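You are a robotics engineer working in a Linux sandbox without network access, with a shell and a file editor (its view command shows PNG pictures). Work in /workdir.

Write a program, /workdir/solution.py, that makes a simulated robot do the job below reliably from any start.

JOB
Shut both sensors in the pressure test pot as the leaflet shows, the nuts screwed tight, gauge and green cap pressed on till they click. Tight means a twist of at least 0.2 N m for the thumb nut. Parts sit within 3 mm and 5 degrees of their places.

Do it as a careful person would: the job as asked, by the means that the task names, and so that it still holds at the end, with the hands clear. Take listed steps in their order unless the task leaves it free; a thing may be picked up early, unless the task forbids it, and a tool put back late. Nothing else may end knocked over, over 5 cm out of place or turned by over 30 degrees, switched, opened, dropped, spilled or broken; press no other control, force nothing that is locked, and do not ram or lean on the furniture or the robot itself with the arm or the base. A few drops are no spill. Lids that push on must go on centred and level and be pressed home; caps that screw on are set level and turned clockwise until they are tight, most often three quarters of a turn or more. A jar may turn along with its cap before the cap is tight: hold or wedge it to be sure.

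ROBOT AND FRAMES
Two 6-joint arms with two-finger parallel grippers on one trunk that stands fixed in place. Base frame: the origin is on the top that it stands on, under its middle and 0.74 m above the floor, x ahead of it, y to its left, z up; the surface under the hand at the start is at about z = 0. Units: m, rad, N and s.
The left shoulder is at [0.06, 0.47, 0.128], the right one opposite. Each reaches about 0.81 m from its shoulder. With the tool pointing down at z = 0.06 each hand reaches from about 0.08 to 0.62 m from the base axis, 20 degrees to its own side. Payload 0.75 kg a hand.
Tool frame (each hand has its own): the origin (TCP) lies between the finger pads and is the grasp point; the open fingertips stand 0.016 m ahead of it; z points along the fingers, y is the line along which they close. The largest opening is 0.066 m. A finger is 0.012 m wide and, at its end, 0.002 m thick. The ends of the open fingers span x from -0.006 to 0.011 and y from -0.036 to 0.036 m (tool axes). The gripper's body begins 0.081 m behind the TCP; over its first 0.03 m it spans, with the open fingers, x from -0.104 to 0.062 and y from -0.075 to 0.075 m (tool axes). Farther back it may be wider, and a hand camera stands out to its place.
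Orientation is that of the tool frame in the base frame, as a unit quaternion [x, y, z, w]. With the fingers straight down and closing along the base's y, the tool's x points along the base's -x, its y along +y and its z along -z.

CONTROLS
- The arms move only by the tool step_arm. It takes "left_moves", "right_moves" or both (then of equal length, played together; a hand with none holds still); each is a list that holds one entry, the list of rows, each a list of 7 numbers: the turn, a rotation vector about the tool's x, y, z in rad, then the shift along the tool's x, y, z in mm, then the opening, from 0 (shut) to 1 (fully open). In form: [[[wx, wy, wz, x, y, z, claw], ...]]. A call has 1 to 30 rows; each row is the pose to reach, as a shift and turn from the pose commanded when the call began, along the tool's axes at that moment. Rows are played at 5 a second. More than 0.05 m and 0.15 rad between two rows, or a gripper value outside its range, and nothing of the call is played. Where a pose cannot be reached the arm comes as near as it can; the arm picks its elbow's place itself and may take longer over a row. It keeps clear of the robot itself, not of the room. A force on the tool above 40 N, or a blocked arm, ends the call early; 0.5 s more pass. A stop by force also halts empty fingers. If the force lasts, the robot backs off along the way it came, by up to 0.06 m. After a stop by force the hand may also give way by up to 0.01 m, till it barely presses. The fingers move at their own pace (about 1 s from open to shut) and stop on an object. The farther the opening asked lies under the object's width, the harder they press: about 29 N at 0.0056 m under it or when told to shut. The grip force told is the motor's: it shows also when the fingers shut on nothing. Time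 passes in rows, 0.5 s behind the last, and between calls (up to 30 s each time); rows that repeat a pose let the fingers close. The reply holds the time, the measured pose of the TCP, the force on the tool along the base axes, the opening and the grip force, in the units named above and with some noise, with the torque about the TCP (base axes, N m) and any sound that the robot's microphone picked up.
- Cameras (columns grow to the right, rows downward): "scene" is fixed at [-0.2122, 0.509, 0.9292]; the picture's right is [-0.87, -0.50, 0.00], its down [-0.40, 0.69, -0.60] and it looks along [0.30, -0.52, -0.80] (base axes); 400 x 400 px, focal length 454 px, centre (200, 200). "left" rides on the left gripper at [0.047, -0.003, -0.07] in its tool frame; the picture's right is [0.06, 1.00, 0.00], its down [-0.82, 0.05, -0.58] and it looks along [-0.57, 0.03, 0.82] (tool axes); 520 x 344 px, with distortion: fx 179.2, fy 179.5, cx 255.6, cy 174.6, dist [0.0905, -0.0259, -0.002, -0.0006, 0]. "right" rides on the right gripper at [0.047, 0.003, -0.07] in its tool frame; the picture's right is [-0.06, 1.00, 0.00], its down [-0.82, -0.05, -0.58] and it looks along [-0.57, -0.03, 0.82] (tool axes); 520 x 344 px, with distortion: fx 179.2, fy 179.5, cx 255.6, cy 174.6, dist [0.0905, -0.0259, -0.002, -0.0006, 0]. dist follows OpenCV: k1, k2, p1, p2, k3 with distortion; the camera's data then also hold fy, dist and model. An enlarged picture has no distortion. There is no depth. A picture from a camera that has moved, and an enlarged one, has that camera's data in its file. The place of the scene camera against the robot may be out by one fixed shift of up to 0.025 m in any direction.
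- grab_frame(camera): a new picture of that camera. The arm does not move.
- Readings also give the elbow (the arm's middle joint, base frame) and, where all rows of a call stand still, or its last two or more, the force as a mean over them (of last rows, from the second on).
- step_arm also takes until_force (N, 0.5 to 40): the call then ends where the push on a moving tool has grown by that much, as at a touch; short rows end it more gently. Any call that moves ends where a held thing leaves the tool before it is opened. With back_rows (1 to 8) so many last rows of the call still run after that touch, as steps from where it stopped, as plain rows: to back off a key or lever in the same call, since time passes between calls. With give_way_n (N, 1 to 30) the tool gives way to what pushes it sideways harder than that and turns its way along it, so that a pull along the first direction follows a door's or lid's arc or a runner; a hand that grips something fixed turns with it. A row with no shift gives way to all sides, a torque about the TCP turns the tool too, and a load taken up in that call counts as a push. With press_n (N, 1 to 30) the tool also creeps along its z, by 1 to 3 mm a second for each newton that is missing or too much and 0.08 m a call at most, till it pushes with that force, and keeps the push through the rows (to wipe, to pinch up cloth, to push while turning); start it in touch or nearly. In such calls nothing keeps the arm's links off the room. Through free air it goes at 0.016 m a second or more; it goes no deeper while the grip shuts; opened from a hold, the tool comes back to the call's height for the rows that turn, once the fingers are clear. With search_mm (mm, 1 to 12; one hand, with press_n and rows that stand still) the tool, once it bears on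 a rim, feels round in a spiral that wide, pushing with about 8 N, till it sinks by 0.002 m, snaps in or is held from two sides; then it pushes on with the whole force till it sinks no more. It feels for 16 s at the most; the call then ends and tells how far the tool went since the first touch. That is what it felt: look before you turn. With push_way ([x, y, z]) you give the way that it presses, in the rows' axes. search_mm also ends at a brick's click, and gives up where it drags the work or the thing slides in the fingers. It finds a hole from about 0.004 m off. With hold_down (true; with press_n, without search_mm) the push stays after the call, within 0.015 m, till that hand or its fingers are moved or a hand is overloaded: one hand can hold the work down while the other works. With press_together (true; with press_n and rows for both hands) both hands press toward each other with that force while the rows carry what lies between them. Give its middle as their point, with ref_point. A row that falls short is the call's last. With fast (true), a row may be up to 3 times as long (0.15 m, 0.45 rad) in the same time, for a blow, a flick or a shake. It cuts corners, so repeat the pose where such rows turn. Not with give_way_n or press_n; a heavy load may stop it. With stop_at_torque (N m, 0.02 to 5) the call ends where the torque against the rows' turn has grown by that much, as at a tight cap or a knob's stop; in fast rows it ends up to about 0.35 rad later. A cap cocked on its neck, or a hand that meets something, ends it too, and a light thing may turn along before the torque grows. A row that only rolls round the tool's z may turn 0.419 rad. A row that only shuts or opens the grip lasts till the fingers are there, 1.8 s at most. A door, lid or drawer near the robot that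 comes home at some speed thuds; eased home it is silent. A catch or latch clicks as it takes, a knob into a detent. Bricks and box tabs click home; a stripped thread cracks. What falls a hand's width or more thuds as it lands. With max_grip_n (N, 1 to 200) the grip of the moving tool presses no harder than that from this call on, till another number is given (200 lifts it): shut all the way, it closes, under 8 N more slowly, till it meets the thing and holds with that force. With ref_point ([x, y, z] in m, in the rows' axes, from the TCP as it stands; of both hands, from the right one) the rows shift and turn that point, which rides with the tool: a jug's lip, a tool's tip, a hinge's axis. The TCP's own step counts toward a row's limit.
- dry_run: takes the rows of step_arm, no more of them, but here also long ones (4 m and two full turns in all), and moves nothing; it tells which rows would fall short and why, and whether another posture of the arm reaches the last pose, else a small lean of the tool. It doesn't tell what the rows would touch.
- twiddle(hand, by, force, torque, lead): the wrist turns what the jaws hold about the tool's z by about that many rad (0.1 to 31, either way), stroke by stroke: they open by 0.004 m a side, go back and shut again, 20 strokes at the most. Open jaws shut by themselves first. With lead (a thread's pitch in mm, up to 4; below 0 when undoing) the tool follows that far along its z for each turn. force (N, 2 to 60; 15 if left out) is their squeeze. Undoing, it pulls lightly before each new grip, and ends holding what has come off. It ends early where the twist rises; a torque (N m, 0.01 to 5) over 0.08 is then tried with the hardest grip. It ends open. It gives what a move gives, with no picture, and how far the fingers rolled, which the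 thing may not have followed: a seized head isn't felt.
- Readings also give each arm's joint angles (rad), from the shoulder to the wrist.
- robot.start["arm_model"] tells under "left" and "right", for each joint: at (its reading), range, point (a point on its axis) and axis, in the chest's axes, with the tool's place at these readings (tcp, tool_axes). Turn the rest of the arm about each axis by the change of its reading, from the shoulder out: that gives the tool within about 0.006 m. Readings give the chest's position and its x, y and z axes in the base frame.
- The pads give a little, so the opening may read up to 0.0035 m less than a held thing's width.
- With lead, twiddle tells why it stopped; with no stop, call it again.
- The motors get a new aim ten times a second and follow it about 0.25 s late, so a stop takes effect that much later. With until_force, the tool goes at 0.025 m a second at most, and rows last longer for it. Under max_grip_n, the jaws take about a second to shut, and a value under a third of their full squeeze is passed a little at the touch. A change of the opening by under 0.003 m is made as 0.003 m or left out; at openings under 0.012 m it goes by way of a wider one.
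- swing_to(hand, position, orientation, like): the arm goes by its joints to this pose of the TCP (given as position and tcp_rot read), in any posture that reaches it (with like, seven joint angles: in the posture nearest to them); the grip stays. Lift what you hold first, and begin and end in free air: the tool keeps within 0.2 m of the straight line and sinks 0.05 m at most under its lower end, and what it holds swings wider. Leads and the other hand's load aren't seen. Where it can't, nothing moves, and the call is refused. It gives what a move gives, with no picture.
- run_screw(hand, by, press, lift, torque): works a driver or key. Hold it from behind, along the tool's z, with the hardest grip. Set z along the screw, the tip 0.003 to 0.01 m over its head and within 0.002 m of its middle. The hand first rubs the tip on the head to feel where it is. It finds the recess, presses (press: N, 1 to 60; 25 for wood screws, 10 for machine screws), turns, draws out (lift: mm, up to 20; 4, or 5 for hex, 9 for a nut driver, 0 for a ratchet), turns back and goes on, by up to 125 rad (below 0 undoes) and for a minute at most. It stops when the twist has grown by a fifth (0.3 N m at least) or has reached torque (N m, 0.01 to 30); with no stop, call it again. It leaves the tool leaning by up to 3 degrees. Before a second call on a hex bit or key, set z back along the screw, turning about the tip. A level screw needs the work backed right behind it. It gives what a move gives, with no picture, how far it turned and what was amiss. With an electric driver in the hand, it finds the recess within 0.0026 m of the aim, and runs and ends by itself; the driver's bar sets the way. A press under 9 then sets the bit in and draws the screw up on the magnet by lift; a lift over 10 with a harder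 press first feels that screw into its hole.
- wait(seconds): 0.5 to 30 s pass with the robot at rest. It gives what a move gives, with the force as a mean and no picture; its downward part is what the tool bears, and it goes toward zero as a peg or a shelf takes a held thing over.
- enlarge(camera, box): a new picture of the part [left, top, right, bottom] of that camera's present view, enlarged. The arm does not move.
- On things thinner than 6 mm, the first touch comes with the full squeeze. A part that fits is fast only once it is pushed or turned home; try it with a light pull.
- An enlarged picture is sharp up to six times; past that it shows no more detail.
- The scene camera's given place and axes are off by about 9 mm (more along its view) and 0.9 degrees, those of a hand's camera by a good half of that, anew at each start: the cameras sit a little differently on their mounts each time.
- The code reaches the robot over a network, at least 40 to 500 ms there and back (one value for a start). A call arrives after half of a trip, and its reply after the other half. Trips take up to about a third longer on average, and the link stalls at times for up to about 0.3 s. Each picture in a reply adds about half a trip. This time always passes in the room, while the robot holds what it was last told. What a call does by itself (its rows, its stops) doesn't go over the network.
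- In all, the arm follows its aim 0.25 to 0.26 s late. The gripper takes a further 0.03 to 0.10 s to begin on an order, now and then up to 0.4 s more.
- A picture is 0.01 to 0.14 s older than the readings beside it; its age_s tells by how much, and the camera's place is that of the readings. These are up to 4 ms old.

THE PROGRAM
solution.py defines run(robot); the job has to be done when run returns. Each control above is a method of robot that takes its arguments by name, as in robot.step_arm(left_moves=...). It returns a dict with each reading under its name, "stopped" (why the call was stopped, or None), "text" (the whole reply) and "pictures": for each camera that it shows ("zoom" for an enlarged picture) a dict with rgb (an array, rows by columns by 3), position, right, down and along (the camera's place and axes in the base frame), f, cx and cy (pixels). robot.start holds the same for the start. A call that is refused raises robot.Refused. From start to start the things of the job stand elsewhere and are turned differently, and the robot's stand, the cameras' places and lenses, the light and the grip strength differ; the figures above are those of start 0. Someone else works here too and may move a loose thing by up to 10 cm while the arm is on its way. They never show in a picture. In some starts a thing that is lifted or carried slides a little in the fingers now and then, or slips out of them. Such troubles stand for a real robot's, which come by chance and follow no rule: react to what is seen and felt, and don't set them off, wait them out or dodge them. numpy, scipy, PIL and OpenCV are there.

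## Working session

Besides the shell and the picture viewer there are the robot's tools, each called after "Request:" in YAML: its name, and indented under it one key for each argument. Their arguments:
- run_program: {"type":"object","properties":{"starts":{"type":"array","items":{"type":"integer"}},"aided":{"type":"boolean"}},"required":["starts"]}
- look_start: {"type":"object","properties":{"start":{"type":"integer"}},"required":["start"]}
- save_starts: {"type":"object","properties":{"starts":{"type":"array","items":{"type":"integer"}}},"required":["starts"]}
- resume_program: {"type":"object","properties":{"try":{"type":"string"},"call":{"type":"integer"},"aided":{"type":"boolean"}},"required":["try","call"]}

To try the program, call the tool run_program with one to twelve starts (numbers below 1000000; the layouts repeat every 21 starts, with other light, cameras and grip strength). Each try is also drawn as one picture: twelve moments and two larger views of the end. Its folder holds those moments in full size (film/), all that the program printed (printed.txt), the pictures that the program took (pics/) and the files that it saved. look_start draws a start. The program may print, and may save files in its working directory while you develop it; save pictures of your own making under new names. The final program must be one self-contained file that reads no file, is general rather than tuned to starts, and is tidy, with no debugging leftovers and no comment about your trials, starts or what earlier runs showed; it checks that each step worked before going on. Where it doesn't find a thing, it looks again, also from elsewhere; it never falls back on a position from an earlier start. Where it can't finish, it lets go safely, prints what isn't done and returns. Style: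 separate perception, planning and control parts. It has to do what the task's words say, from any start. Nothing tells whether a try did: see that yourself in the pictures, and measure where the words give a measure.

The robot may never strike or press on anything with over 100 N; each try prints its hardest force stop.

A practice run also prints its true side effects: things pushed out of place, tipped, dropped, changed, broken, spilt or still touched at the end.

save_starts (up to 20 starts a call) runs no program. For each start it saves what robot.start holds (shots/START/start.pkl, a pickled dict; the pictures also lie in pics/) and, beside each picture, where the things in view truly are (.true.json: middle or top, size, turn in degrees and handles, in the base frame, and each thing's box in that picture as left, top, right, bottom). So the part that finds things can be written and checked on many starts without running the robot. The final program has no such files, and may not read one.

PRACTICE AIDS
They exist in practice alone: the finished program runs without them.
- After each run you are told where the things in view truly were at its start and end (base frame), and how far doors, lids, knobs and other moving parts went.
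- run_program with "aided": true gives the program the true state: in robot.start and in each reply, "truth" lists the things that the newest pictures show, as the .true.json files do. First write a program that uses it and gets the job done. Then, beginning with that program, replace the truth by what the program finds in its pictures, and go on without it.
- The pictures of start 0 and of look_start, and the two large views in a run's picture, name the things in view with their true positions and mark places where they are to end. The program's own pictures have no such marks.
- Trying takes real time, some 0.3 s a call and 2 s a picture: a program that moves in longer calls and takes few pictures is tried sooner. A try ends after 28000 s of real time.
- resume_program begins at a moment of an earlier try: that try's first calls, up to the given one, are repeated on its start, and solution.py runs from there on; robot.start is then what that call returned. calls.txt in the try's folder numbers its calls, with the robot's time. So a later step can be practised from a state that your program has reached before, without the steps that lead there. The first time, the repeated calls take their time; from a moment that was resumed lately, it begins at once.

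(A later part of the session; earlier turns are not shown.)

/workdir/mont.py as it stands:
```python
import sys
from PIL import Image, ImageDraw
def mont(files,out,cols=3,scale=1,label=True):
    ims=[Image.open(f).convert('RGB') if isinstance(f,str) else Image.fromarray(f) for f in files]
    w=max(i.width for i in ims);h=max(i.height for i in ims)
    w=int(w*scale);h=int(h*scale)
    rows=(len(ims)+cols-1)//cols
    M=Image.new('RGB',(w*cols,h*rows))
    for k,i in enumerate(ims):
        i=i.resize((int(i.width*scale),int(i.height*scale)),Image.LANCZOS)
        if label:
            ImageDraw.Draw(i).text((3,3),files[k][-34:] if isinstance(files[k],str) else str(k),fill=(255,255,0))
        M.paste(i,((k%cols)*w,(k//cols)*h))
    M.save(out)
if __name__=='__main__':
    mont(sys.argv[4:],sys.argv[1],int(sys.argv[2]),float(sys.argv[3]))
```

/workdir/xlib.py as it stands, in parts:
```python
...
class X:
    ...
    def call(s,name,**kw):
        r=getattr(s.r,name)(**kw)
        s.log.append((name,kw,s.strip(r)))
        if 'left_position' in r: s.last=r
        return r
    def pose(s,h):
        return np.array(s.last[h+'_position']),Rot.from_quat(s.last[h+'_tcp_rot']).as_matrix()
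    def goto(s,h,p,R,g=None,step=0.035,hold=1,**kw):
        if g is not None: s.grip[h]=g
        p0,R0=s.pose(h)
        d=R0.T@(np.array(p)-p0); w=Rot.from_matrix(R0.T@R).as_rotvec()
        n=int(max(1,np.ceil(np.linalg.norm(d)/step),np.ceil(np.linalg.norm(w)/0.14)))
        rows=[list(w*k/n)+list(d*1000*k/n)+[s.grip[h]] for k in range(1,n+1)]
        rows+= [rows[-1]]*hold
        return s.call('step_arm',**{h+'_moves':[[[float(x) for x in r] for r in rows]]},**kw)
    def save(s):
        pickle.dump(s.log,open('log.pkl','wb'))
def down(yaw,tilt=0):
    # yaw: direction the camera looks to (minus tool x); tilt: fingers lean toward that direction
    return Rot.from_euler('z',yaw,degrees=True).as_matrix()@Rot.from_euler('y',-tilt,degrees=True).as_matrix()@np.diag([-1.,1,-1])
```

View /workdir/v/a.png

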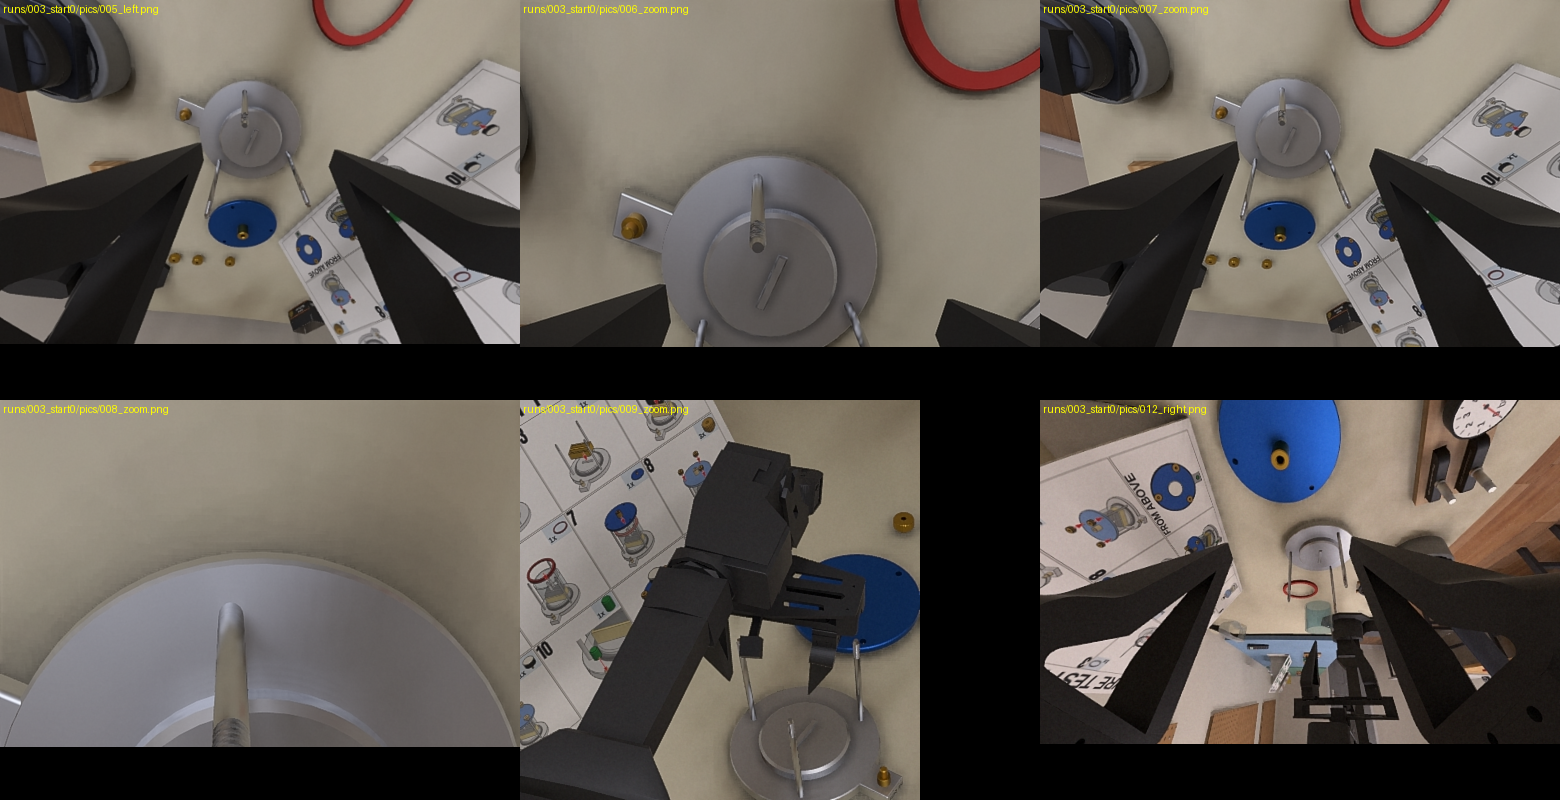

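View /workdir/v/b.png

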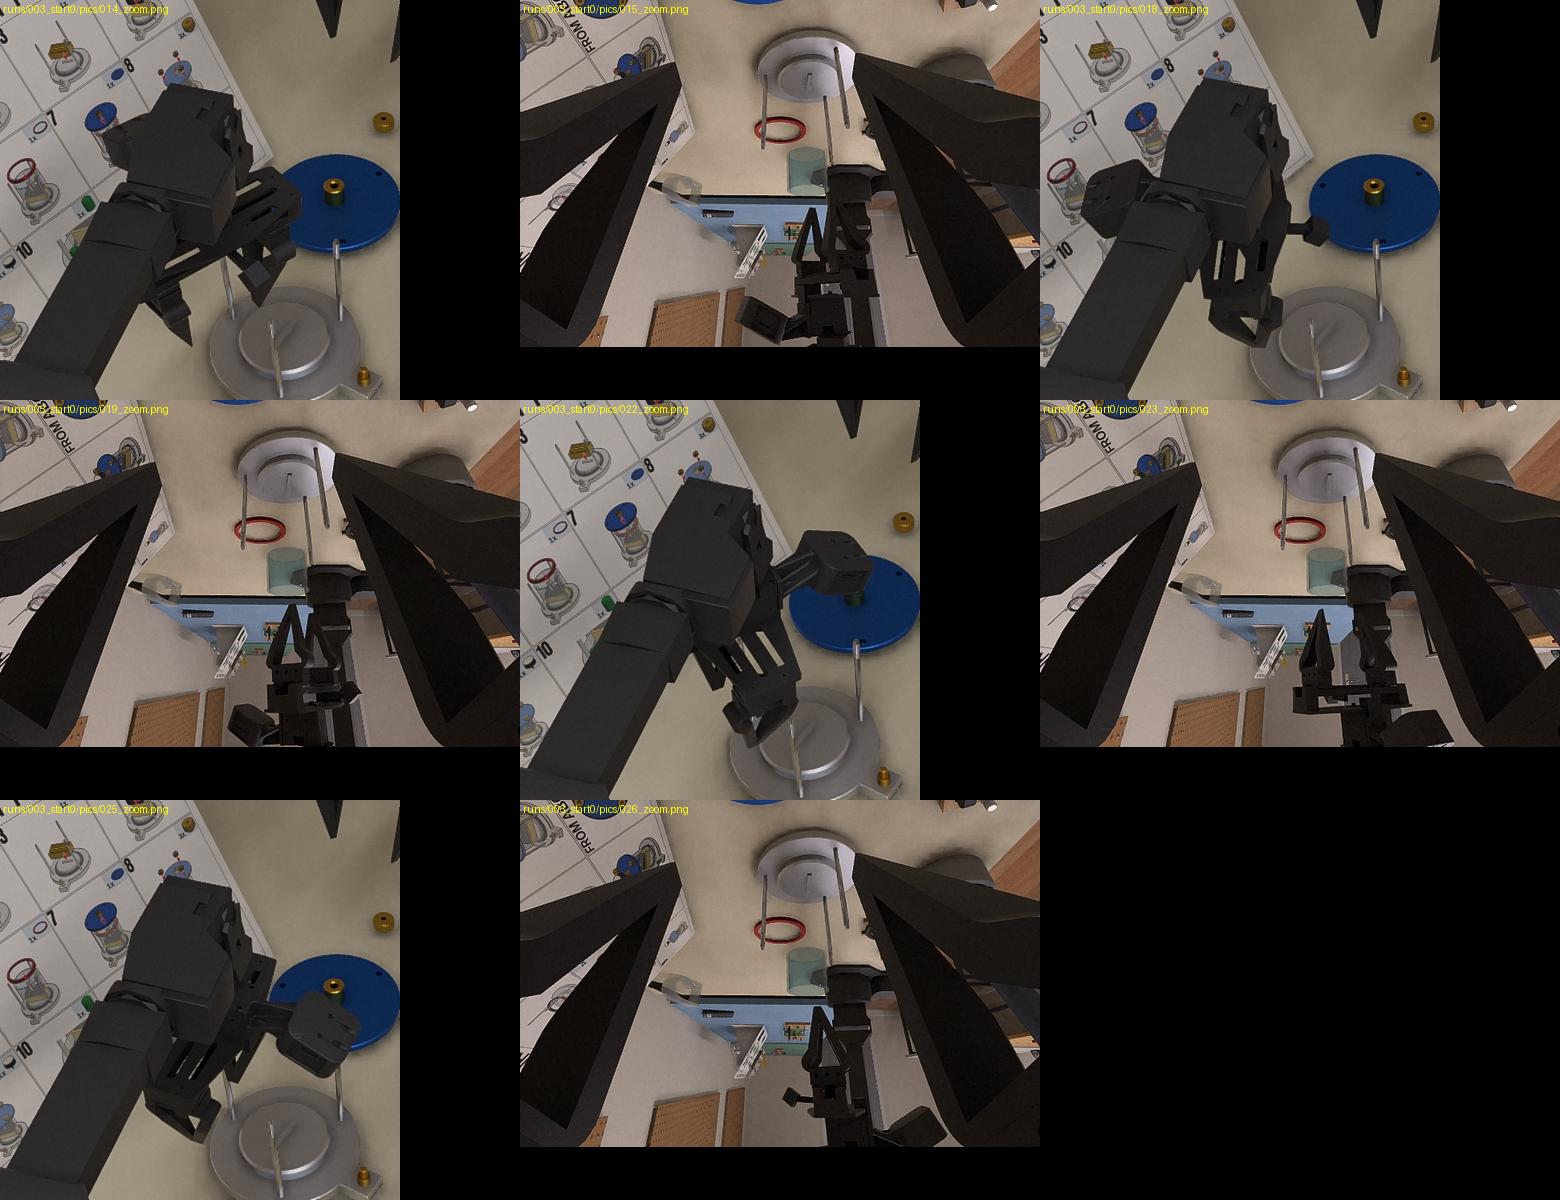

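```bash
cd /workdir; cat >> xlib.py <<'EOF'
def lookpose(T,az,el,d,beta=15):
    R=down(az,90-el-beta)
    a,e=np.radians(az),np.radians(el)
    c=np.array(T)-d*np.array([np.cos(e)*np.cos(a),np.cos(e)*np.sin(a),-np.sin(e)])
    return c+R@np.array([-0.047,0,0.07]),R
def zoombox(u,v,z):
    w,h=520/z,347/z
    u=np.clip(u,w/2,520-w/2); v=np.clip(v,h/2,344-h/2)
    return [int(u-w/2),int(v-h/2),int(u+w/2),int(v+h/2)]
EOF
cat > e2.py <<'EOF'
def run(robot):
    x=X(robot)
    def view(h,T,az,el,d,zs=(2.5,)):
        p,R=lookpose(T,az,el,d)
        p0,R0=x.pose(h)
        if np.linalg.norm(p0[:2]-p[:2])>0.05:
            x.goto(h,[p0[0],p0[1],0.2],R0)
            x.goto(h,[p[0],p[1],0.2],R)
        x.goto(h,p,R); r=x.goto(h,p,R)
        print(h,T,az,el,np.round((np.array(r[h+'_position'])-p)*1000,1),r['stopped'])
        x.call('enlarge',camera=h,box=[0,0,520,344])
        for z in zs: x.call('enlarge',camera=h,box=zoombox(256,109,z))
    L='left';R='right'
    view(L,[0.254,0.171,0.004],-60,75,0.16,(2.5,))
    view(L,[0.254,0.171,0.004],-30,45,0.14,(2.5,))
    view(L,[0.031,0.144,0.012],-90,75,0.16)
    view(L,[-0.01,0.258,0.01],-90,75,0.14,(3,))
    view(L,[-0.01,0.258,0.01],-150,40,0.14,(3,))
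    view(L,[0.189,0.306,0.06],-50,70,0.17,(2,))
    view(L,[0.195,-0.022,0.06],-70,75,0.2,(2,))
    view(L,[0.195,-0.022,0.06],-75,35,0.2,(2,))
    view(L,[0.195,0.04,0.125],-75,20,0.13,(5,))
    view(L,[0.105,-0.022,0.03],-80,35,0.15,(5,))
    x.goto(L,[0.3,0.3,0.25],down(-30))
    view(R,[0.273,-0.213,0.018],50,75,0.18,(2,))
    view(R,[0.273,-0.213,0.018],70,25,0.18,(2,))
    view(R,[0.292,-0.349,0.008],30,70,0.12,(5,))
    view(R,[0.292,-0.349,0.008],10,25,0.13,(5,))
    view(R,[0.056,-0.183,0.04],90,75,0.16,(2.5,))
    view(R,[0.056,-0.183,0.04],170,40,0.16,(2.5,))
    view(R,[0.085,-0.254,0.03],100,20,0.13,(3,))
    x.save()
EOF
cat xlib.py e2.py > solution.py
```

```text
(no output)
```

Request:
run_program:
  starts: [0]
  aided: true

```text
start 0: the program ran to its end; ended at 126 s after 93 calls; force stops 0; side effects: none; picture: runs/004_start0/film.png
truly, at the start (base frame, m): test pot base middle [0.195, -0.022, 0.065], turned -90.0 degrees; lower seal middle [0.031, 0.144, 0.012], turned -80.0 degrees; sensor cradle middle [-0.01, 0.258, 0.01], turned -88.0 degrees; finished sensor middle [0.041, -0.19, 0.038], turned -68.0 degrees; finished sensor middle [0.072, -0.177, 0.038], turned -68.0 degrees; clear barrel middle [0.189, 0.306, 0.045], turned -89.0 degrees; upper seal middle [0.254, 0.171, 0.004], turned -85.0 degrees; pot lid middle [0.273, -0.213, 0.018], turned -80.0 degrees; thumb nut middle [0.216, -0.366, 0.008], turned -96.0 degrees; thumb nut middle [0.164, -0.373, 0.008], turned -81.0 degrees; thumb nut middle [0.292, -0.349, 0.008], turned -85.0 degrees; pressure gauge middle [0.085, -0.254, 0.027], turned -68.0 degrees; safety goggles middle [0.6, 0.54, 0.037], turned -76.0 degrees; sensor holder middle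 [0.068, -0.212, 0.008], turned -68.0 degrees; leaflet middle [0.499, -0.048, 0.133], turned -98.0 degrees
truly, at the end (base frame, m): test pot base middle [0.195, -0.022, 0.065], turned -90.0 degrees; lower seal middle [0.031, 0.144, 0.012], turned -80.0 degrees; sensor cradle middle [-0.01, 0.258, 0.01], turned -88.0 degrees; finished sensor middle [0.041, -0.19, 0.038], turned -68.0 degrees; finished sensor middle [0.072, -0.177, 0.038], turned -68.0 degrees; clear barrel middle [0.189, 0.306, 0.045], turned -89.0 degrees; upper seal middle [0.254, 0.171, 0.004], turned -85.0 degrees; pot lid middle [0.273, -0.213, 0.018], turned -80.0 degrees; thumb nut middle [0.216, -0.366, 0.008], turned -96.0 degrees; thumb nut middle [0.292, -0.349, 0.008], turned -85.0 degrees; pressure gauge middle [0.085, -0.254, 0.027], turned -68.0 degrees; sensor holder middle [0.068, -0.212, 0.008], turned -68.0 degrees; seal rest middle [0.031, 0.144, 0.005], turned -80.0 degrees; safety goggles middle [0.6, 0.54, 0.037], turned -76.0 degrees; leaflet middle [0.499, -0.048, 0.133], turned -98.0 degrees
left [0.254, 0.171, 0.004] -60 75 [-1.4 -1.  -1.6] None
left [0.254, 0.171, 0.004] -30 45 [-0.   0.1 -1. ] None
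left [0.031, 0.144, 0.012] -90 75 [ 0.7  0.9 -1.4] None
left [-0.01, 0.258, 0.01] -90 75 [ 1.   2.9 -3.4] None
left [-0.01, 0.258, 0.01] -150 40 [-0.8  0.  -0.8] None
left [0.189, 0.306, 0.06] -50 70 [ 0.7 -0.1 -0.6] None
left [0.195, -0.022, 0.06] -70 75 [-1.4 -1.2 -1.9] None
left [0.195, -0.022, 0.06] -75 35 [ 1.9  0.9 -1.2] None
left [0.195, 0.04, 0.125] -75 20 [0.4 0.3 0.2] None
left [0.105, -0.022, 0.03] -80 35 [ 1.1  0.4 -1.4] None
right [0.273, -0.213, 0.018] 50 75 [ 0.6  0.3 -0.7] None
right [0.273, -0.213, 0.018] 70 25 [-1.3 -0.6 -0.9] None
right [0.292, -0.349, 0.008] 30 70 [-0.4 -0.4 -1.6] None
right [0.292, -0.349, 0.008] 10 25 [-0.1  0.8  0.3] None
right [0.056, -0.183, 0.04] 90 75 [-0.4  0.5 -0.6] None
right [0.056, -0.183, 0.04] 170 40 [0.5 0.8 0.3] None
right [0.085, -0.254, 0.03] 100 20 [-1.6  0.4 22.9] None
```

```bash
cd /workdir; P=runs/004_start0/pics; F=($(ls $P/*.png | grep -v 000_ | awk 'NR%2==0')); python3 mont.py v/a.png 3 1 ${F[@]:0:10}; python3 mont.py v/b.png 3 1 ${F[@]:10}
```

```text
(no output)
```

View /workdir/v/a.png

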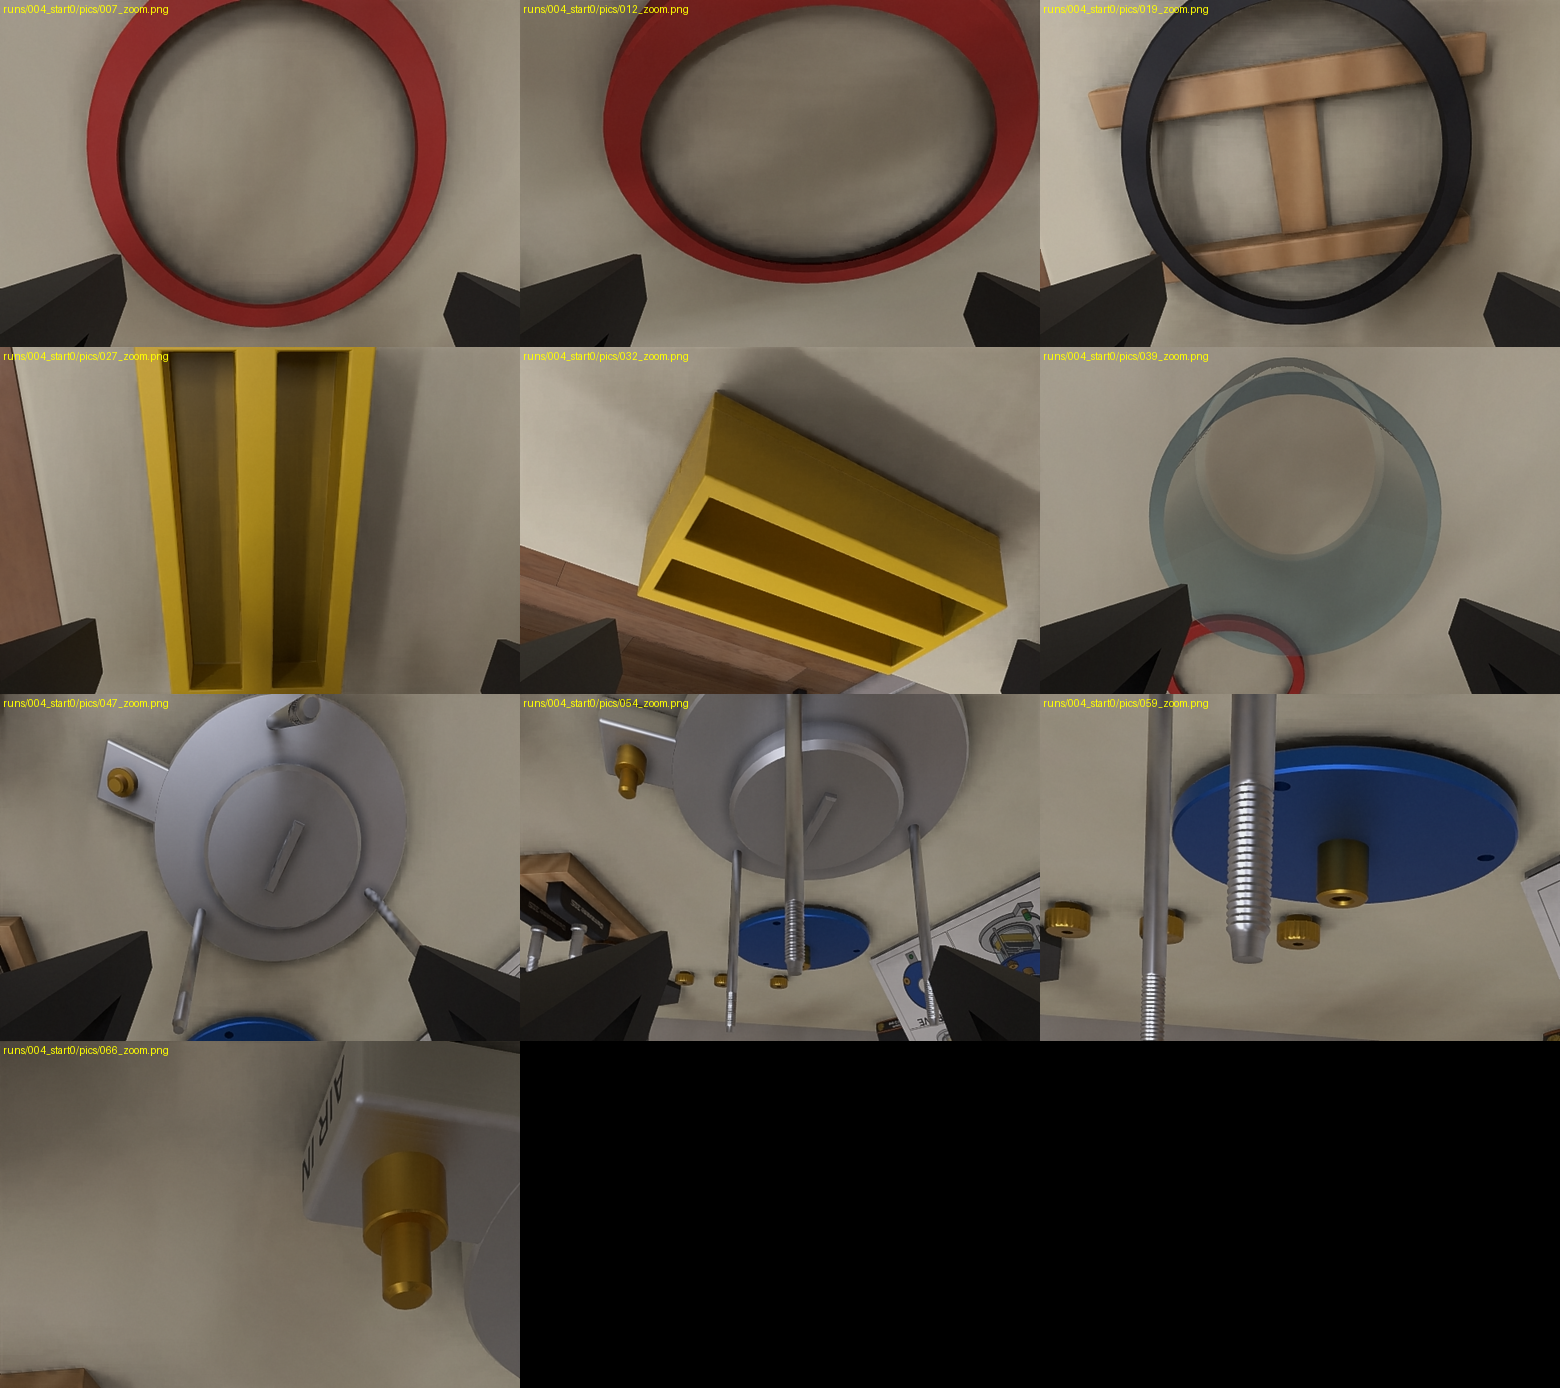

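View /workdir/v/b.png

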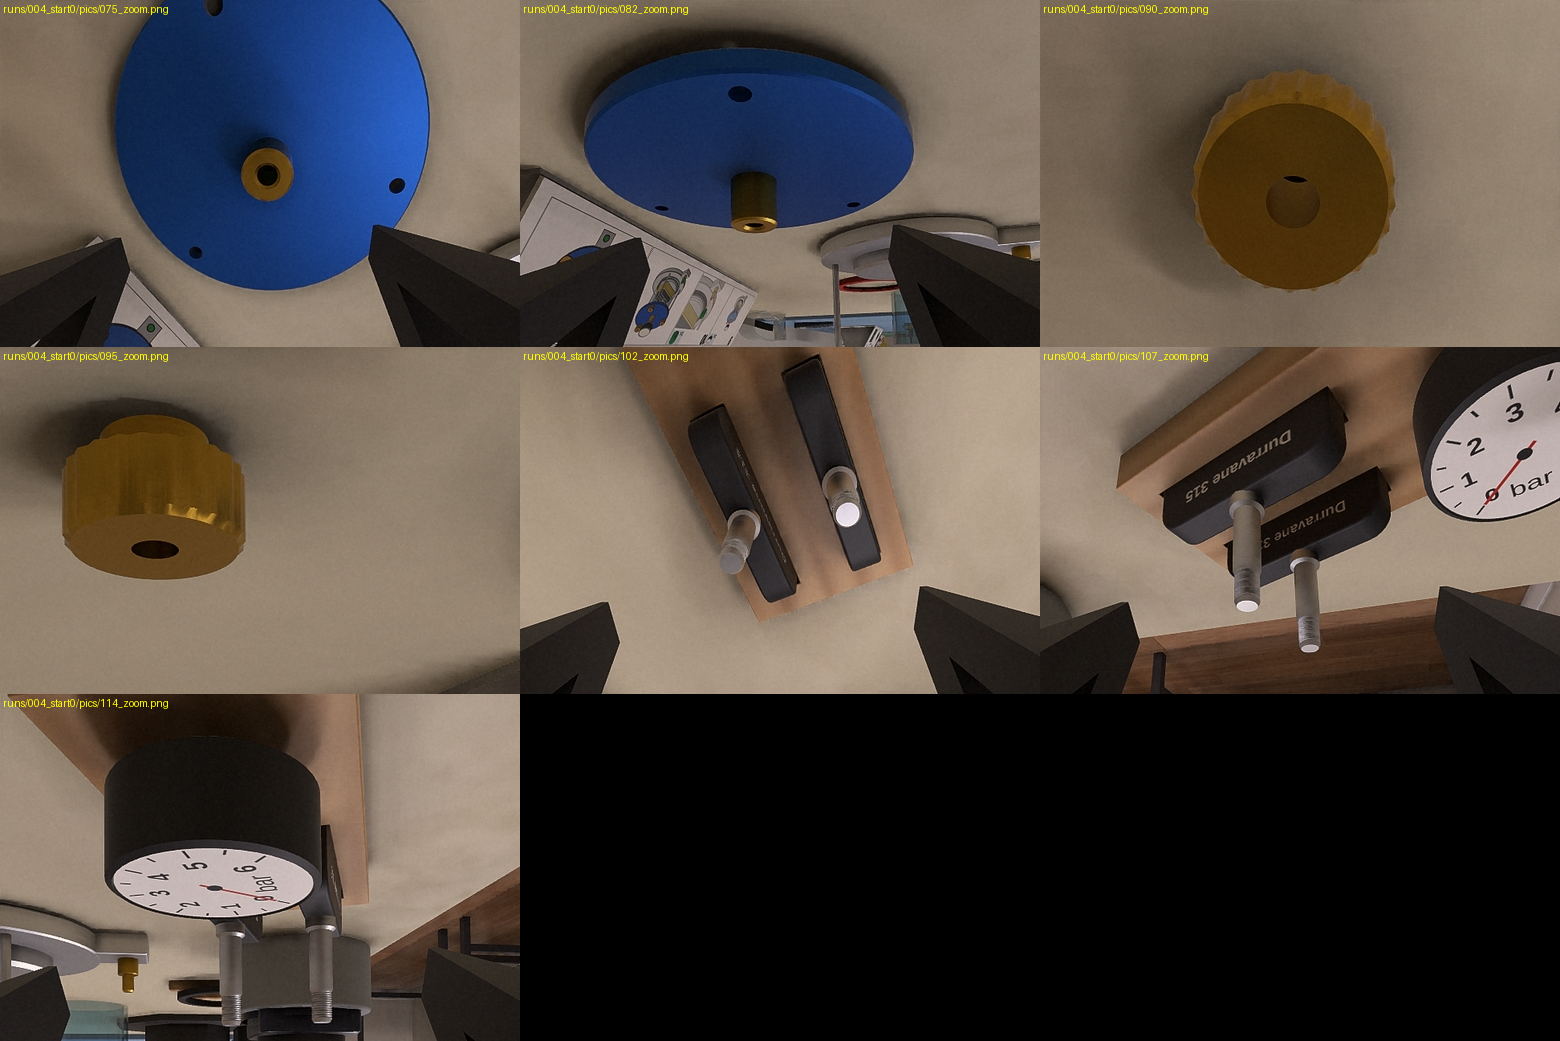

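```bash
mkdir -p /workdir/src; cd /workdir; cat > src/a_geometry.py <<'EOF'
import cv2
import numpy as np
from scipy.spatial.transform import Rotation

# ======================================================================
# Geometry. Lengths are in mm, poses are 4 x 4 matrices.
# ======================================================================

DEG = np.pi / 180
UP = np.array([0.0, 0.0, 1.0])


def pose(position=(0, 0, 0), rotation=None):
    T = np.eye(4)
    T[:3, 3] = position
    if rotation is not None:
        T[:3, :3] = rotation
    return T


def shift(x=0.0, y=0.0, z=0.0):
    return pose((x, y, z))


def turn(x=0.0, y=0.0, z=0.0):
    """The pose that only turns, by this rotation vector."""
    return pose(rotation=cv2.Rodrigues(np.array([x, y, z], float))[0])


def inverse(T):
    return pose(-T[:3, :3].T @ T[:3, 3], T[:3, :3].T)


def apply(T, points):
    return np.asarray(points, float) @ T[:3, :3].T + T[:3, 3]


def step_pose(step):
    """The pose for a step [rotation vector, shift]."""
    return shift(*step[3:]) @ turn(*step[:3])


def step_of(T):
    return np.r_[Rotation.from_matrix(T[:3, :3]).as_rotvec(), T[:3, 3]]


def adjoint(T):
    """Carries a small step from the frame T to the frame that T is given in."""
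    R, p = T[:3, :3], T[:3, 3]
    return np.block([[R, np.zeros((3, 3))], [np.cross(p, R.T).T, R]])


def unit(v):
    v = np.asarray(v, float)
    return v / np.maximum(np.linalg.norm(v, axis=-1, keepdims=True), 1e-12)


def length(v):
    return float(np.linalg.norm(v))


def wrap(angle, period=2 * np.pi):
    return (angle + period / 2) % period - period / 2


def bearing(v):
    return float(np.arctan2(v[1], v[0]))


def compass(angle):
    return np.array([np.cos(angle), np.sin(angle), 0.0])


def tilt_of(T):
    return float(np.arccos(np.clip(T[2, 2], -1, 1)))


class Round:
    """An upright cylinder, cone or tube. `skin` and `top` name how its faces look."""

    def __init__(self, skin, radius, z0, z1, at=(0, 0), top_radius=None, bore=0.0, top=None):
        self.skin, self.top = skin, top or skin
        self.r0, self.r1 = radius, radius if top_radius is None else top_radius
        self.z0, self.z1, self.bore = z0, z1, bore
        self.at = np.array([at[0], at[1], 0.0])
        self.slope = (self.r1 - self.r0) / (z1 - z0)

    def hit(self, eye, rays):
        """How far along each ray the solid is met, and whether on its top."""
        o = eye - self.at
        dx, dy, dz = rays.T
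        cap_z, cap_r = (self.z1, self.r1) if o[2] > self.z1 else (self.z0, self.r0)
        t = (cap_z - o[2]) / dz
        rho = np.hypot(o[0] + t * dx, o[1] + t * dy)
        cap = np.where((t > 0) & (rho <= cap_r) & (rho >= self.bore), t, np.inf)
        best = cap
        walls = [(self.r0 + self.slope * (o[2] - self.z0), self.slope, -1)]
        if self.bore:
            walls.append((self.bore, 0.0, 1))
        for r, k, side in walls:
            a = dx * dx + dy * dy - (k * dz) ** 2
            b = o[0] * dx + o[1] * dy - k * r * dz
            disc = b * b - a * (o[0] ** 2 + o[1] ** 2 - r * r)
            t = (-b + side * np.sqrt(np.maximum(disc, 0))) / a
            z = o[2] + t * dz
            met = (disc > 0) & (t > 0) & (z >= self.z0) & (z <= self.z1)
            best = np.minimum(best, np.where(met, t, np.inf))
        return best, (best == cap) & (o[2] > self.z1)

    def edges(self, eye, spacing):
        """Points and tangents on the rims and on the outline seen from `eye`."""
        points, tangents = [], []
        rims = [(self.r0, self.z0), (self.r1, self.z1)] if self.z1 - self.z0 > 0.1 else [(self.r1, self.z1)]
        if self.bore:
            rims += [(self.bore, z) for _, z in rims]
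        for r, z in rims:
            a = np.linspace(0, 2 * np.pi, max(10, int(2 * np.pi * r / spacing)), endpoint=False)
            points.append(np.c_[r * np.cos(a), r * np.sin(a), np.full(len(a), z)])
            tangents.append(np.c_[-np.sin(a), np.cos(a), np.zeros(len(a))])
        o = eye - self.at
        cosine = (self.r0 + self.slope * (o[2] - self.z0)) / max(np.hypot(o[0], o[1]), 1e-9)
        count = int(round((self.z1 - self.z0) / spacing))
        if abs(cosine) < 1 and count:
            s = (np.arange(count)[:, None] + 0.5) / count
            for side in (-1, 1):
                out = compass(bearing(o) + side * np.arccos(cosine))
                foot, head = out * self.r0 + UP * self.z0, out * self.r1 + UP * self.z1
                points.append(foot + s * (head - foot))
                tangents.append(np.tile(unit(head - foot), (count, 1)))
        return np.vstack(points) + self.at, np.vstack(tangents)

    def distance(self, points):
        """How far the points are from the solid, about; below zero inside."""
        p = points - self.at
        rho = np.hypot(p[..., 0], p[..., 1])
        radial = rho - max(self.r0, self.r1)
        if self.bore:
            radial = np.maximum(radial, self.bore - rho)
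        axial = np.maximum(self.z0 - p[..., 2], p[..., 2] - self.z1)
        return np.hypot(np.maximum(radial, 0), np.maximum(axial, 0)) + np.minimum(np.maximum(radial, axial), 0)


class Block:
    """A box along the axes. `skin` and `top` name how its faces look."""

    def __init__(self, skin, x, y, z, top=None):
        self.skin, self.top = skin, top or skin
        self.low, self.high = np.sort(np.array([x, y, z], float), axis=1).T

    def hit(self, eye, rays):
        a, b = (self.low - eye) / rays, (self.high - eye) / rays
        near, far = np.minimum(a, b), np.maximum(a, b).min(axis=1)
        t = near.max(axis=1)
        return np.where((t < far) & (t > 0), t, np.inf), (t == near[:, 2]) & (eye[2] > self.high[2])

    def edges(self, eye, spacing):
        points, tangents = [np.zeros((0, 3))], [np.zeros((0, 3))]
        size = self.high - self.low
        for axis in range(3):
            count = int(round(size[axis] / spacing))
            for corner in ((0, 0), (0, 1), (1, 0), (1, 1)):
                share = np.tile(np.insert(corner, axis, 0).astype(float), (count, 1))
                share[:, axis] = (np.arange(count) + 0.5) / max(count, 1)
                points.append(self.low + share * size)
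                tangents.append(np.tile(np.eye(3)[axis], (count, 1)))
        return np.vstack(points), np.vstack(tangents)

    def distance(self, points):
        q = np.maximum(self.low - points, points - self.high)
        return np.linalg.norm(np.maximum(q, 0), axis=-1) + np.minimum(q.max(axis=-1), 0)
EOF
cat > dev.py <<'EOF'
import pickle, numpy as np, cv2
exec(open('/workdir/src/a_geometry.py').read())
np.set_printoptions(precision=2,suppress=True,linewidth=170)
def load(run):
    log=pickle.load(open(f'/workdir/runs/{run}/log.pkl','rb'))
    views=[];last=log[0][2]
    for name,kw,r in log:
        if 'left_position' in r: last=r
        if name=='enlarge':
            p=r['pictures']['zoom']; cam=kw['camera']
            v=dict(cam=cam,rgb=p['rgb'],f=p['f'],c=np.array([p['cx'],p['cy']]),T=pose(np.array(p['position'])*1000,Rotation.from_matrix(np.c_[p['right'],p['down'],p['along']]).as_matrix()),read=last,truth=r.get('truth'),pic=p,box=kw['box'])
            if cam!='scene':
                v['tool']=pose(np.array(last[cam+'_position'])*1000,Rotation.from_quat(last[cam+'_tcp_rot']).as_matrix())
                v['q']=np.array(last[cam+'_joint angles'])[[0,1,3,4,5,6]]
            views.append(v)
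    return log,views
EOF
cat > t2.py <<'EOF'
from dev import *
log,V=load('004_start0')
print({k:v for k,v in V[0]['pic'].items() if k!='rgb'})
for v in V[::3]: print(v['cam'],step_of(inverse(v['tool'])@v['T'])*[57.3,57.3,57.3,1,1,1],v['f'],v['c'],v['box'])
for v in V[::4]:
    t=v['truth']; print([ (a['name'],a['centre'],a['size']) for a in t if 'cap' in a['name'] or 'rest' in a['name']])
import json
for s in (1,2):
  print([a for a in json.load(open(f'shots/{s}/pics/000_scene.true.json'))['things'] if 'cap' in a['name']])
EOF
python3 t2.py
```

```text
{'position': array([0.23, 0.2 , 0.16]), 'right': array([ 0.84,  0.55, -0.  ]), 'down': array([ 0.45, -0.69,  0.57]), 'along': array([ 0.31, -0.48, -0.82]), 'f': 188.1, 'cx': 253.5, 'cy': 174.1, 'age_s': 0.095}
left [-28.08 -26.36  83.72  47.55  -3.36 -69.07] 188.1 [253.5 174.1] [0, 0, 520, 344]
left [-28.08 -26.46  83.55  48.52  -3.42 -69.83] 459.7 [258.7 335.2] [152, 39, 360, 178]
left [-28.13 -26.47  83.65  47.05  -3.5  -68.89] 188.1 [253.5 174.1] [0, 0, 520, 344]
left [-28.05 -26.43  83.7   47.15  -3.43 -68.69] 549.1 [260.1 368. ] [169, 51, 342, 166]
left [-28.1  -26.37  83.67  47.29  -3.59 -69.35] 188.1 [253.5 174.1] [0, 0, 520, 344]
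left [-28.03 -26.38  83.74  47.87  -3.65 -69.46] 372.1 [258.9 302.4] [126, 22, 386, 195]
left [-28.01 -26.4   83.68  47.75  -3.56 -69.4 ] 188.1 [253.5 174.1] [0, 0, 520, 344]
right [-26.78 -28.52  90.28  47.51   2.26 -70.01] 372.1 [258.9 302.4] [126, 22, 386, 195]
right [-26.93 -28.6   90.16  47.46   2.35 -69.98] 188.1 [253.5 174.1] [0, 0, 520, 344]
right [-26.91 -28.58  90.11  47.13   2.12 -69.69] 905.2 [257.9 499. ] [204, 74, 308, 143]
right [-26.78 -28.52  90.32  47.73   3.72 -70.79] 188.1 [253.5 174.1] [0, 0, 520, 344]
right [-26.88 -28.48  90.17  47.62   2.83 -70.4 ] 549.1 [260.1 368. ] [169, 51, 342, 166]
[('inlet cap', [0.099, -0.336, 0.007], [0.014, 0.014, 0.014]), ('seal rest', [0.031, 0.144, 0.005], [0.062, 0.112, 0.009])]
[('seal rest', [0.031, 0.144, 0.005], [0.062, 0.112, 0.009])]
[('seal rest', [0.031, 0.144, 0.005], [0.062, 0.112, 0.009])]
[('seal rest', [0.031, 0.144, 0.005], [0.062, 0.112, 0.009])]
[('seal rest', [0.031, 0.144, 0.005], [0.062, 0.112, 0.009])]
[('seal rest', [0.031, 0.144, 0.005], [0.062, 0.112, 0.009])]
[('seal rest', [0.031, 0.144, 0.005], [0.062, 0.112, 0.009])]
[('seal rest', [0.031, 0.144, 0.005], [0.062, 0.112, 0.009])]
[('seal rest', [0.031, 0.144, 0.005], [0.062, 0.112, 0.009])]
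[{'name': 'inlet cap', 'centre': [0.19, -0.373, 0.007], 'size': [0.014, 0.014, 0.014], 'yaw': -116.0, 'tilt': 0, 'foot_top_z': [0.0, 0.014], 'box': [319, 288, 326, 296]}]
[{'name': 'inlet cap', 'centre': [0.106, -0.318, 0.007], 'size': [0.014, 0.014, 0.014], 'yaw': -88.0, 'tilt': 0, 'foot_top_z': [0.0, 0.014], 'box': [263, 304, 270, 313]}]
```

```bash
cd /workdir; cat >> dev.py <<'EOF'
# ---------- offline edge fitting
SKINS={ # weights on (lightness, red-green, blue-green)
 '':(0,0,0),'red':(0,1,0),'black':(-1,0,0),'yellow':(0,0,-1),'yellow top':(1,0,-1),'blue':(0,-.7,.7),'brass':(0,.3,-1),'brass top':(0.2,.3,-1),
 'green':(0,-1,-.5),'dial':(1,0,0),'steel':(0,0,3),'steel top':(0,0,3),'glass':(0,-3,1),'hole':(-1,0,0),'wood':(0,1,-.5),'finger':(-1,0,0)}
def feats(rgb):
    g=np.log(cv2.GaussianBlur(rgb.astype(np.float32),(0,0),0.7)+12)
    return np.dstack([g.mean(2),g[...,0]-g[...,1],g[...,2]-g[...,1]])
def proj(v,Pc): return Pc[...,:2]/Pc[...,2:]*v['f']+v['c']
def cast(bodies,Tc,rays):
    best=np.full(len(rays),np.inf); skin=np.full(len(rays),'',object); who=np.full(len(rays),-1); k=0
    for name,(T,solids) in bodies.items():
        A=inverse(T)@Tc; d=rays@A[:3,:3].T
        for s in solids:
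            t,top=s.hit(A[:3,3],d); m=t<best
            best[m]=t[m]; skin[m]=np.where(top[m],s.top,s.skin); who[m]=k; k+=1
    return best,skin,who
def allpts(solids,eye,sp):
    E=[s.edges(eye,sp) for s in solids]
    return np.vstack([e[0] for e in E]),np.vstack([e[1] for e in E]),np.concatenate([np.full(len(e[0]),i) for i,e in enumerate(E)])
def outline(v,Tc,bodies,name,px=6,delta=0.25):
    T,solids=bodies[name]; A=inverse(Tc)@T; eye=inverse(A)[:3,3]
    sp=px*length(eye)/v['f']
    P,Tg,sid=allpts(solids,eye,sp)
    Pc=apply(A,P); uv=proj(v,Pc); h,w=v['rgb'].shape[:2]
    ok=(Pc[:,2]>20)&(uv>3).all(1)&(uv[:,0]<w-4)&(uv[:,1]<h-4)
    idx=np.nonzero(ok)[0]
    if not len(idx): return None
    P,Tg,sid,Pc,uv=P[ok],Tg[ok],sid[ok],Pc[ok],uv[ok]
    t=unit(proj(v,apply(A,P+0.01*Tg))-uv); n=np.c_[-t[:,1],t[:,0]]
    out=[]
    for s in (-1,1):
        out.append(cast(bodies,Tc,np.c_[(uv+s*delta*n-v['c'])/v['f'],np.ones(len(uv))]))
    off=0
    for nm,(_,ss) in bodies.items():
        if nm==name: break
        off+=len(ss)
    (da,sa,wa),(db,sb,wb)=out
    own=(wa==sid+off)|(wb==sid+off)
    ok=own&(sa!=sb)&(np.minimum(da,db)>Pc[:,2]-3)
    W=np.array([np.subtract(SKINS[b],SKINS[a]) for a,b in zip(sa,sb)],float)
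    ok&=np.abs(W).sum(1)>0
    if not ok.any(): return None
    return dict(P=P[ok],uv=uv[ok],n=n[ok],W=W[ok],idx=idx[ok],eye=eye,sp=sp,sid=sid[ok],sa=sa[ok],sb=sb[ok])
def sample(img,xy):
    xy=xy.astype(np.float32); return cv2.remap(img,xy[...,0],xy[...,1],cv2.INTER_LINEAR,borderMode=cv2.BORDER_REPLICATE)
def search(v,o,R):
    if 'F' not in v: v['F']=feats(v['rgb']); v['G']=cv2.GaussianBlur(v['rgb'].astype(np.float32),(0,0),0.7)
    ts=np.arange(-R-1,R+1.01,0.5); n=o['n']; t=np.c_[n[:,1],-n[:,0]]
    xy=o['uv'][:,None]+ts[None,:,None]*n[:,None]
    pr=sum(sample(v['F'],xy+k*t[:,None]) for k in (-1,0,1))/3
    pg=sum(sample(v['G'],xy+k*t[:,None]) for k in (-1,0,1))/3
    S=np.einsum('ntc,nc->nt',pr[:,4:]-pr[:,:-4],o['W']); ts=ts[2:-2]
    G=np.linalg.norm(pg[:,3:-1]-pg[:,1:-3],axis=2)
    k=np.argmax(S*np.exp(-0.5*(ts/R)**2),1); i=np.arange(len(k)); st=S[i,k]
    near=np.abs(np.arange(len(ts))[None]-k[:,None])<=2
    k=np.clip(np.argmax(G*near,1),1,len(ts)-2)
    a,b,c=G[i,k-1],G[i,k],G[i,k+1]
    off=ts[k]+0.5*np.clip(0.5*(a-c)/np.minimum(a-2*b+c,-1e-6),-1,1)
    return off,(st>0.07)&(b>2.5)
def coarse(v,os,R):
    if 'F' not in v: v['F']=feats(v['rgb']); v['G']=cv2.GaussianBlur(v['rgb'].astype(np.float32),(0,0),0.7)
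    s=max(1.,R/15); F=cv2.GaussianBlur(v['F'],(0,0),s)
    uv=np.vstack([o['uv'] for o in os]); n=np.vstack([o['n'] for o in os]); W=np.vstack([o['W'] for o in os])
    g=np.arange(-R,R+.1,s); D=np.stack(np.meshgrid(g,g),-1).reshape(-1,2)
    xy=uv[:,None]+D[None]
    S=np.einsum('ntc,nc->nt',sample(F,xy+1.5*s*n[:,None])-sample(F,xy-1.5*s*n[:,None]),W)
    return D[np.argmax(np.clip(S,-.1,.3).sum(0))]
def draw(v,os,scale=1,res=None):
    im=cv2.resize(v['rgb'],None,fx=scale,fy=scale,interpolation=cv2.INTER_CUBIC)
    for j,o in enumerate(os):
        for i,p in enumerate(o['uv']):
            col=(0,255,0) if 'ok' not in o or o['ok'][i] else (255,0,255)
            cv2.circle(im,tuple(np.round(((p+.5)*scale-.5)*16).astype(int)),12,col,-1,cv2.LINE_AA,4)
    return im
G0=dict(bR=74,bH=12,bc=1,oR=43,oH=24,oc=2,rodR=62,rr=3,rT=130,blkW=12,blkL=104,blkH=14,inY=92,inR=6,inH=26,niR=3.5,niH=38,ribL=20,ribW=2.5,ribH=4,
 kR=52.5,kr=44,rR=54,rr2=44,rl=3,cL=37,cW=21,sL=34.5,s0=3.5,s1=17,gR=50,gr=45,lR=72,l0=5,l1=13,lc=1,pR=10,pc=1,pr=4,hR=3.5,hC=62,
 nR=12.2,n0=4,nr=3,nC=7,gaR=25,ga0=24,gaD=23,capR=7,seL=33,seW=6,seH=32,stR=4,stC=5.5)
def models(g):
    class O: pass
    o=O(); o.__dict__.update(g); g=o
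    rods=[g.rodR*compass(a*DEG)[:2] for a in (60,180,300)]
    M={}
    M['base']=[Round('steel',g.bR,1,g.bH-g.bc),Round('steel',g.bR,g.bH-g.bc,g.bH,top_radius=g.bR-g.bc),Round('steel',g.oR,g.bH,g.oH),
      Block('steel',(-g.blkW,g.blkW),(-g.blkL,-70),(0,g.blkH)),Round('brass',g.inR,g.blkH,g.inH,(0,-g.inY)),Round('brass',g.niR,g.inH,g.niH-.7,(0,-g.inY)),Round('brass',g.niR,g.niH-.7,g.niH,(0,-g.inY),g.niR-.7)]
    for a in rods: M['base']+=[Round('steel',g.rr,g.bH,g.rT-3,a),Round('steel',g.rr-.5,g.rT-3,g.rT,a,g.rr-1)]
    M['black']=[Round('black',g.kR,0,6,bore=g.kr)]
    M['red']=[Round('red',g.rR,8-g.rl,8,bore=g.rr2),Round('red',g.rR,0,8-g.rl,bore=50.5)]
    Y=dict(top='yellow top')
    M['cradle']=[Block('yellow',(-g.cL,g.cL),(-g.cW,g.cW),(0,5))]+[Block('yellow',(-g.cL,g.cL),y,(5,20),**Y) for y in((-g.cW,-g.s1),(-g.s0,g.s0),(g.s1,g.cW))]+[Block('yellow',x,(-g.cW,g.cW),(5,20),**Y) for x in((-g.cL,-g.sL),(g.sL,g.cL))]
    M['barrel']=[Round('glass',g.gR,0,90,bore=g.gr)]
    M['lid']=[Round('blue',g.lR,g.l0,g.l1-g.lc),Round('blue',g.lR,g.l1-g.lc,g.l1,top_radius=g.lR-g.lc),Round('brass',g.pR,g.l1,35-g.pc),Round('brass',g.pR,35-g.pc,35,top_radius=g.pR-g.pc),Round('hole',g.pr,35,35.02)]+[Round('hole',g.hR,g.l1,g.l1+.02,g.hC*compass(a*DEG)) for a in (60,180,300)]
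    M['nut']=[Round('brass',g.nC,0,g.n0),Round('brass',g.nR,g.n0,14),Round('brass',g.nR,14,15,top_radius=11.3),Round('hole',g.nr,15,15.02)]
    M['gauge']=[Round('black',g.gaR,g.ga0-5,42.3),Round('black',g.gaR,42.3,43,top_radius=g.gaR-.7),Round('dial',g.gaD,43,43.02)]
    M['cap']=[Round('green',g.capR,0,14)]
    M['sensor']=[Block('black',(-g.seL,g.seL),(-g.seW,g.seW),(12,g.seH-4)),Round('steel',g.stR,g.seH-4,68)]
    return M
NAMES={'test pot base':'base','lower seal':'black','upper seal':'red','sensor cradle':'cradle','clear barrel':'barrel','pot lid':'lid','thumb nut':'nut','pressure gauge':'gauge','inlet cap':'cap','finished sensor':'sensor'}
def truth_poses(truths):
    P={}
    for tr in truths:
        for t in tr:
            if t['name'] not in NAMES: continue
            k=NAMES[t['name']]; c=np.array(t['centre'])*1000
            T=shift(c[0],c[1],t['foot_top_z'][0]*1000)@turn(z=t['yaw']*DEG)
            if k=='base': T=T@shift(y=15)
            if any(n.rstrip('0123456789')==k and length(U[:2,3]-T[:2,3])<8 for n,U in P.items()): continue
            P[k+str(sum(n.rstrip('0123456789')==k for n in P))]=T
    return P
def kind(n): return n.rstrip('0123456789')
def fingermask(v):
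    # dark region attached to the lower image border in nominal finger area
    h,w=v['rgb'].shape[:2]
    m=np.zeros((h,w),np.uint8)
    if v['cam']=='scene': return m
    for poly in ([(-1.6,.05),(-.22,-.26),(-.2,-.05),(-.6,1.1),(-1.6,1.1)],[(1.6,.05),(.22,-.26),(.2,-.05),(.6,1.1),(1.6,1.1)]):
        p=np.array(poly)+[0.06*(1 if v['cam']=='left' else -1),0]
        cv2.fillPoly(m,[(p*v['f']+v['c']).astype(np.int32)],1)
    return m
EOF
cat > t3.py <<'EOF'
from dev import *
from mont import mont
np.seterr(all='ignore')
log,V=load('004_start0')
P=truth_poses([v['truth'] for v in V]); M=models(G0)
B={n:(T,M[kind(n)]) for n,T in P.items()}
ims=[]
for v in V[::2]:
    os=[o for n in B if (o:=outline(v,v['T'],B,n,px=4))]
    ims.append(draw(v,os))
mont(ims[:12],'v/a.png',3,1)
EOF
time python3 t3.py
```

```text
real	0m2.492s
user	0m2.482s
sys	0m0.147s
```

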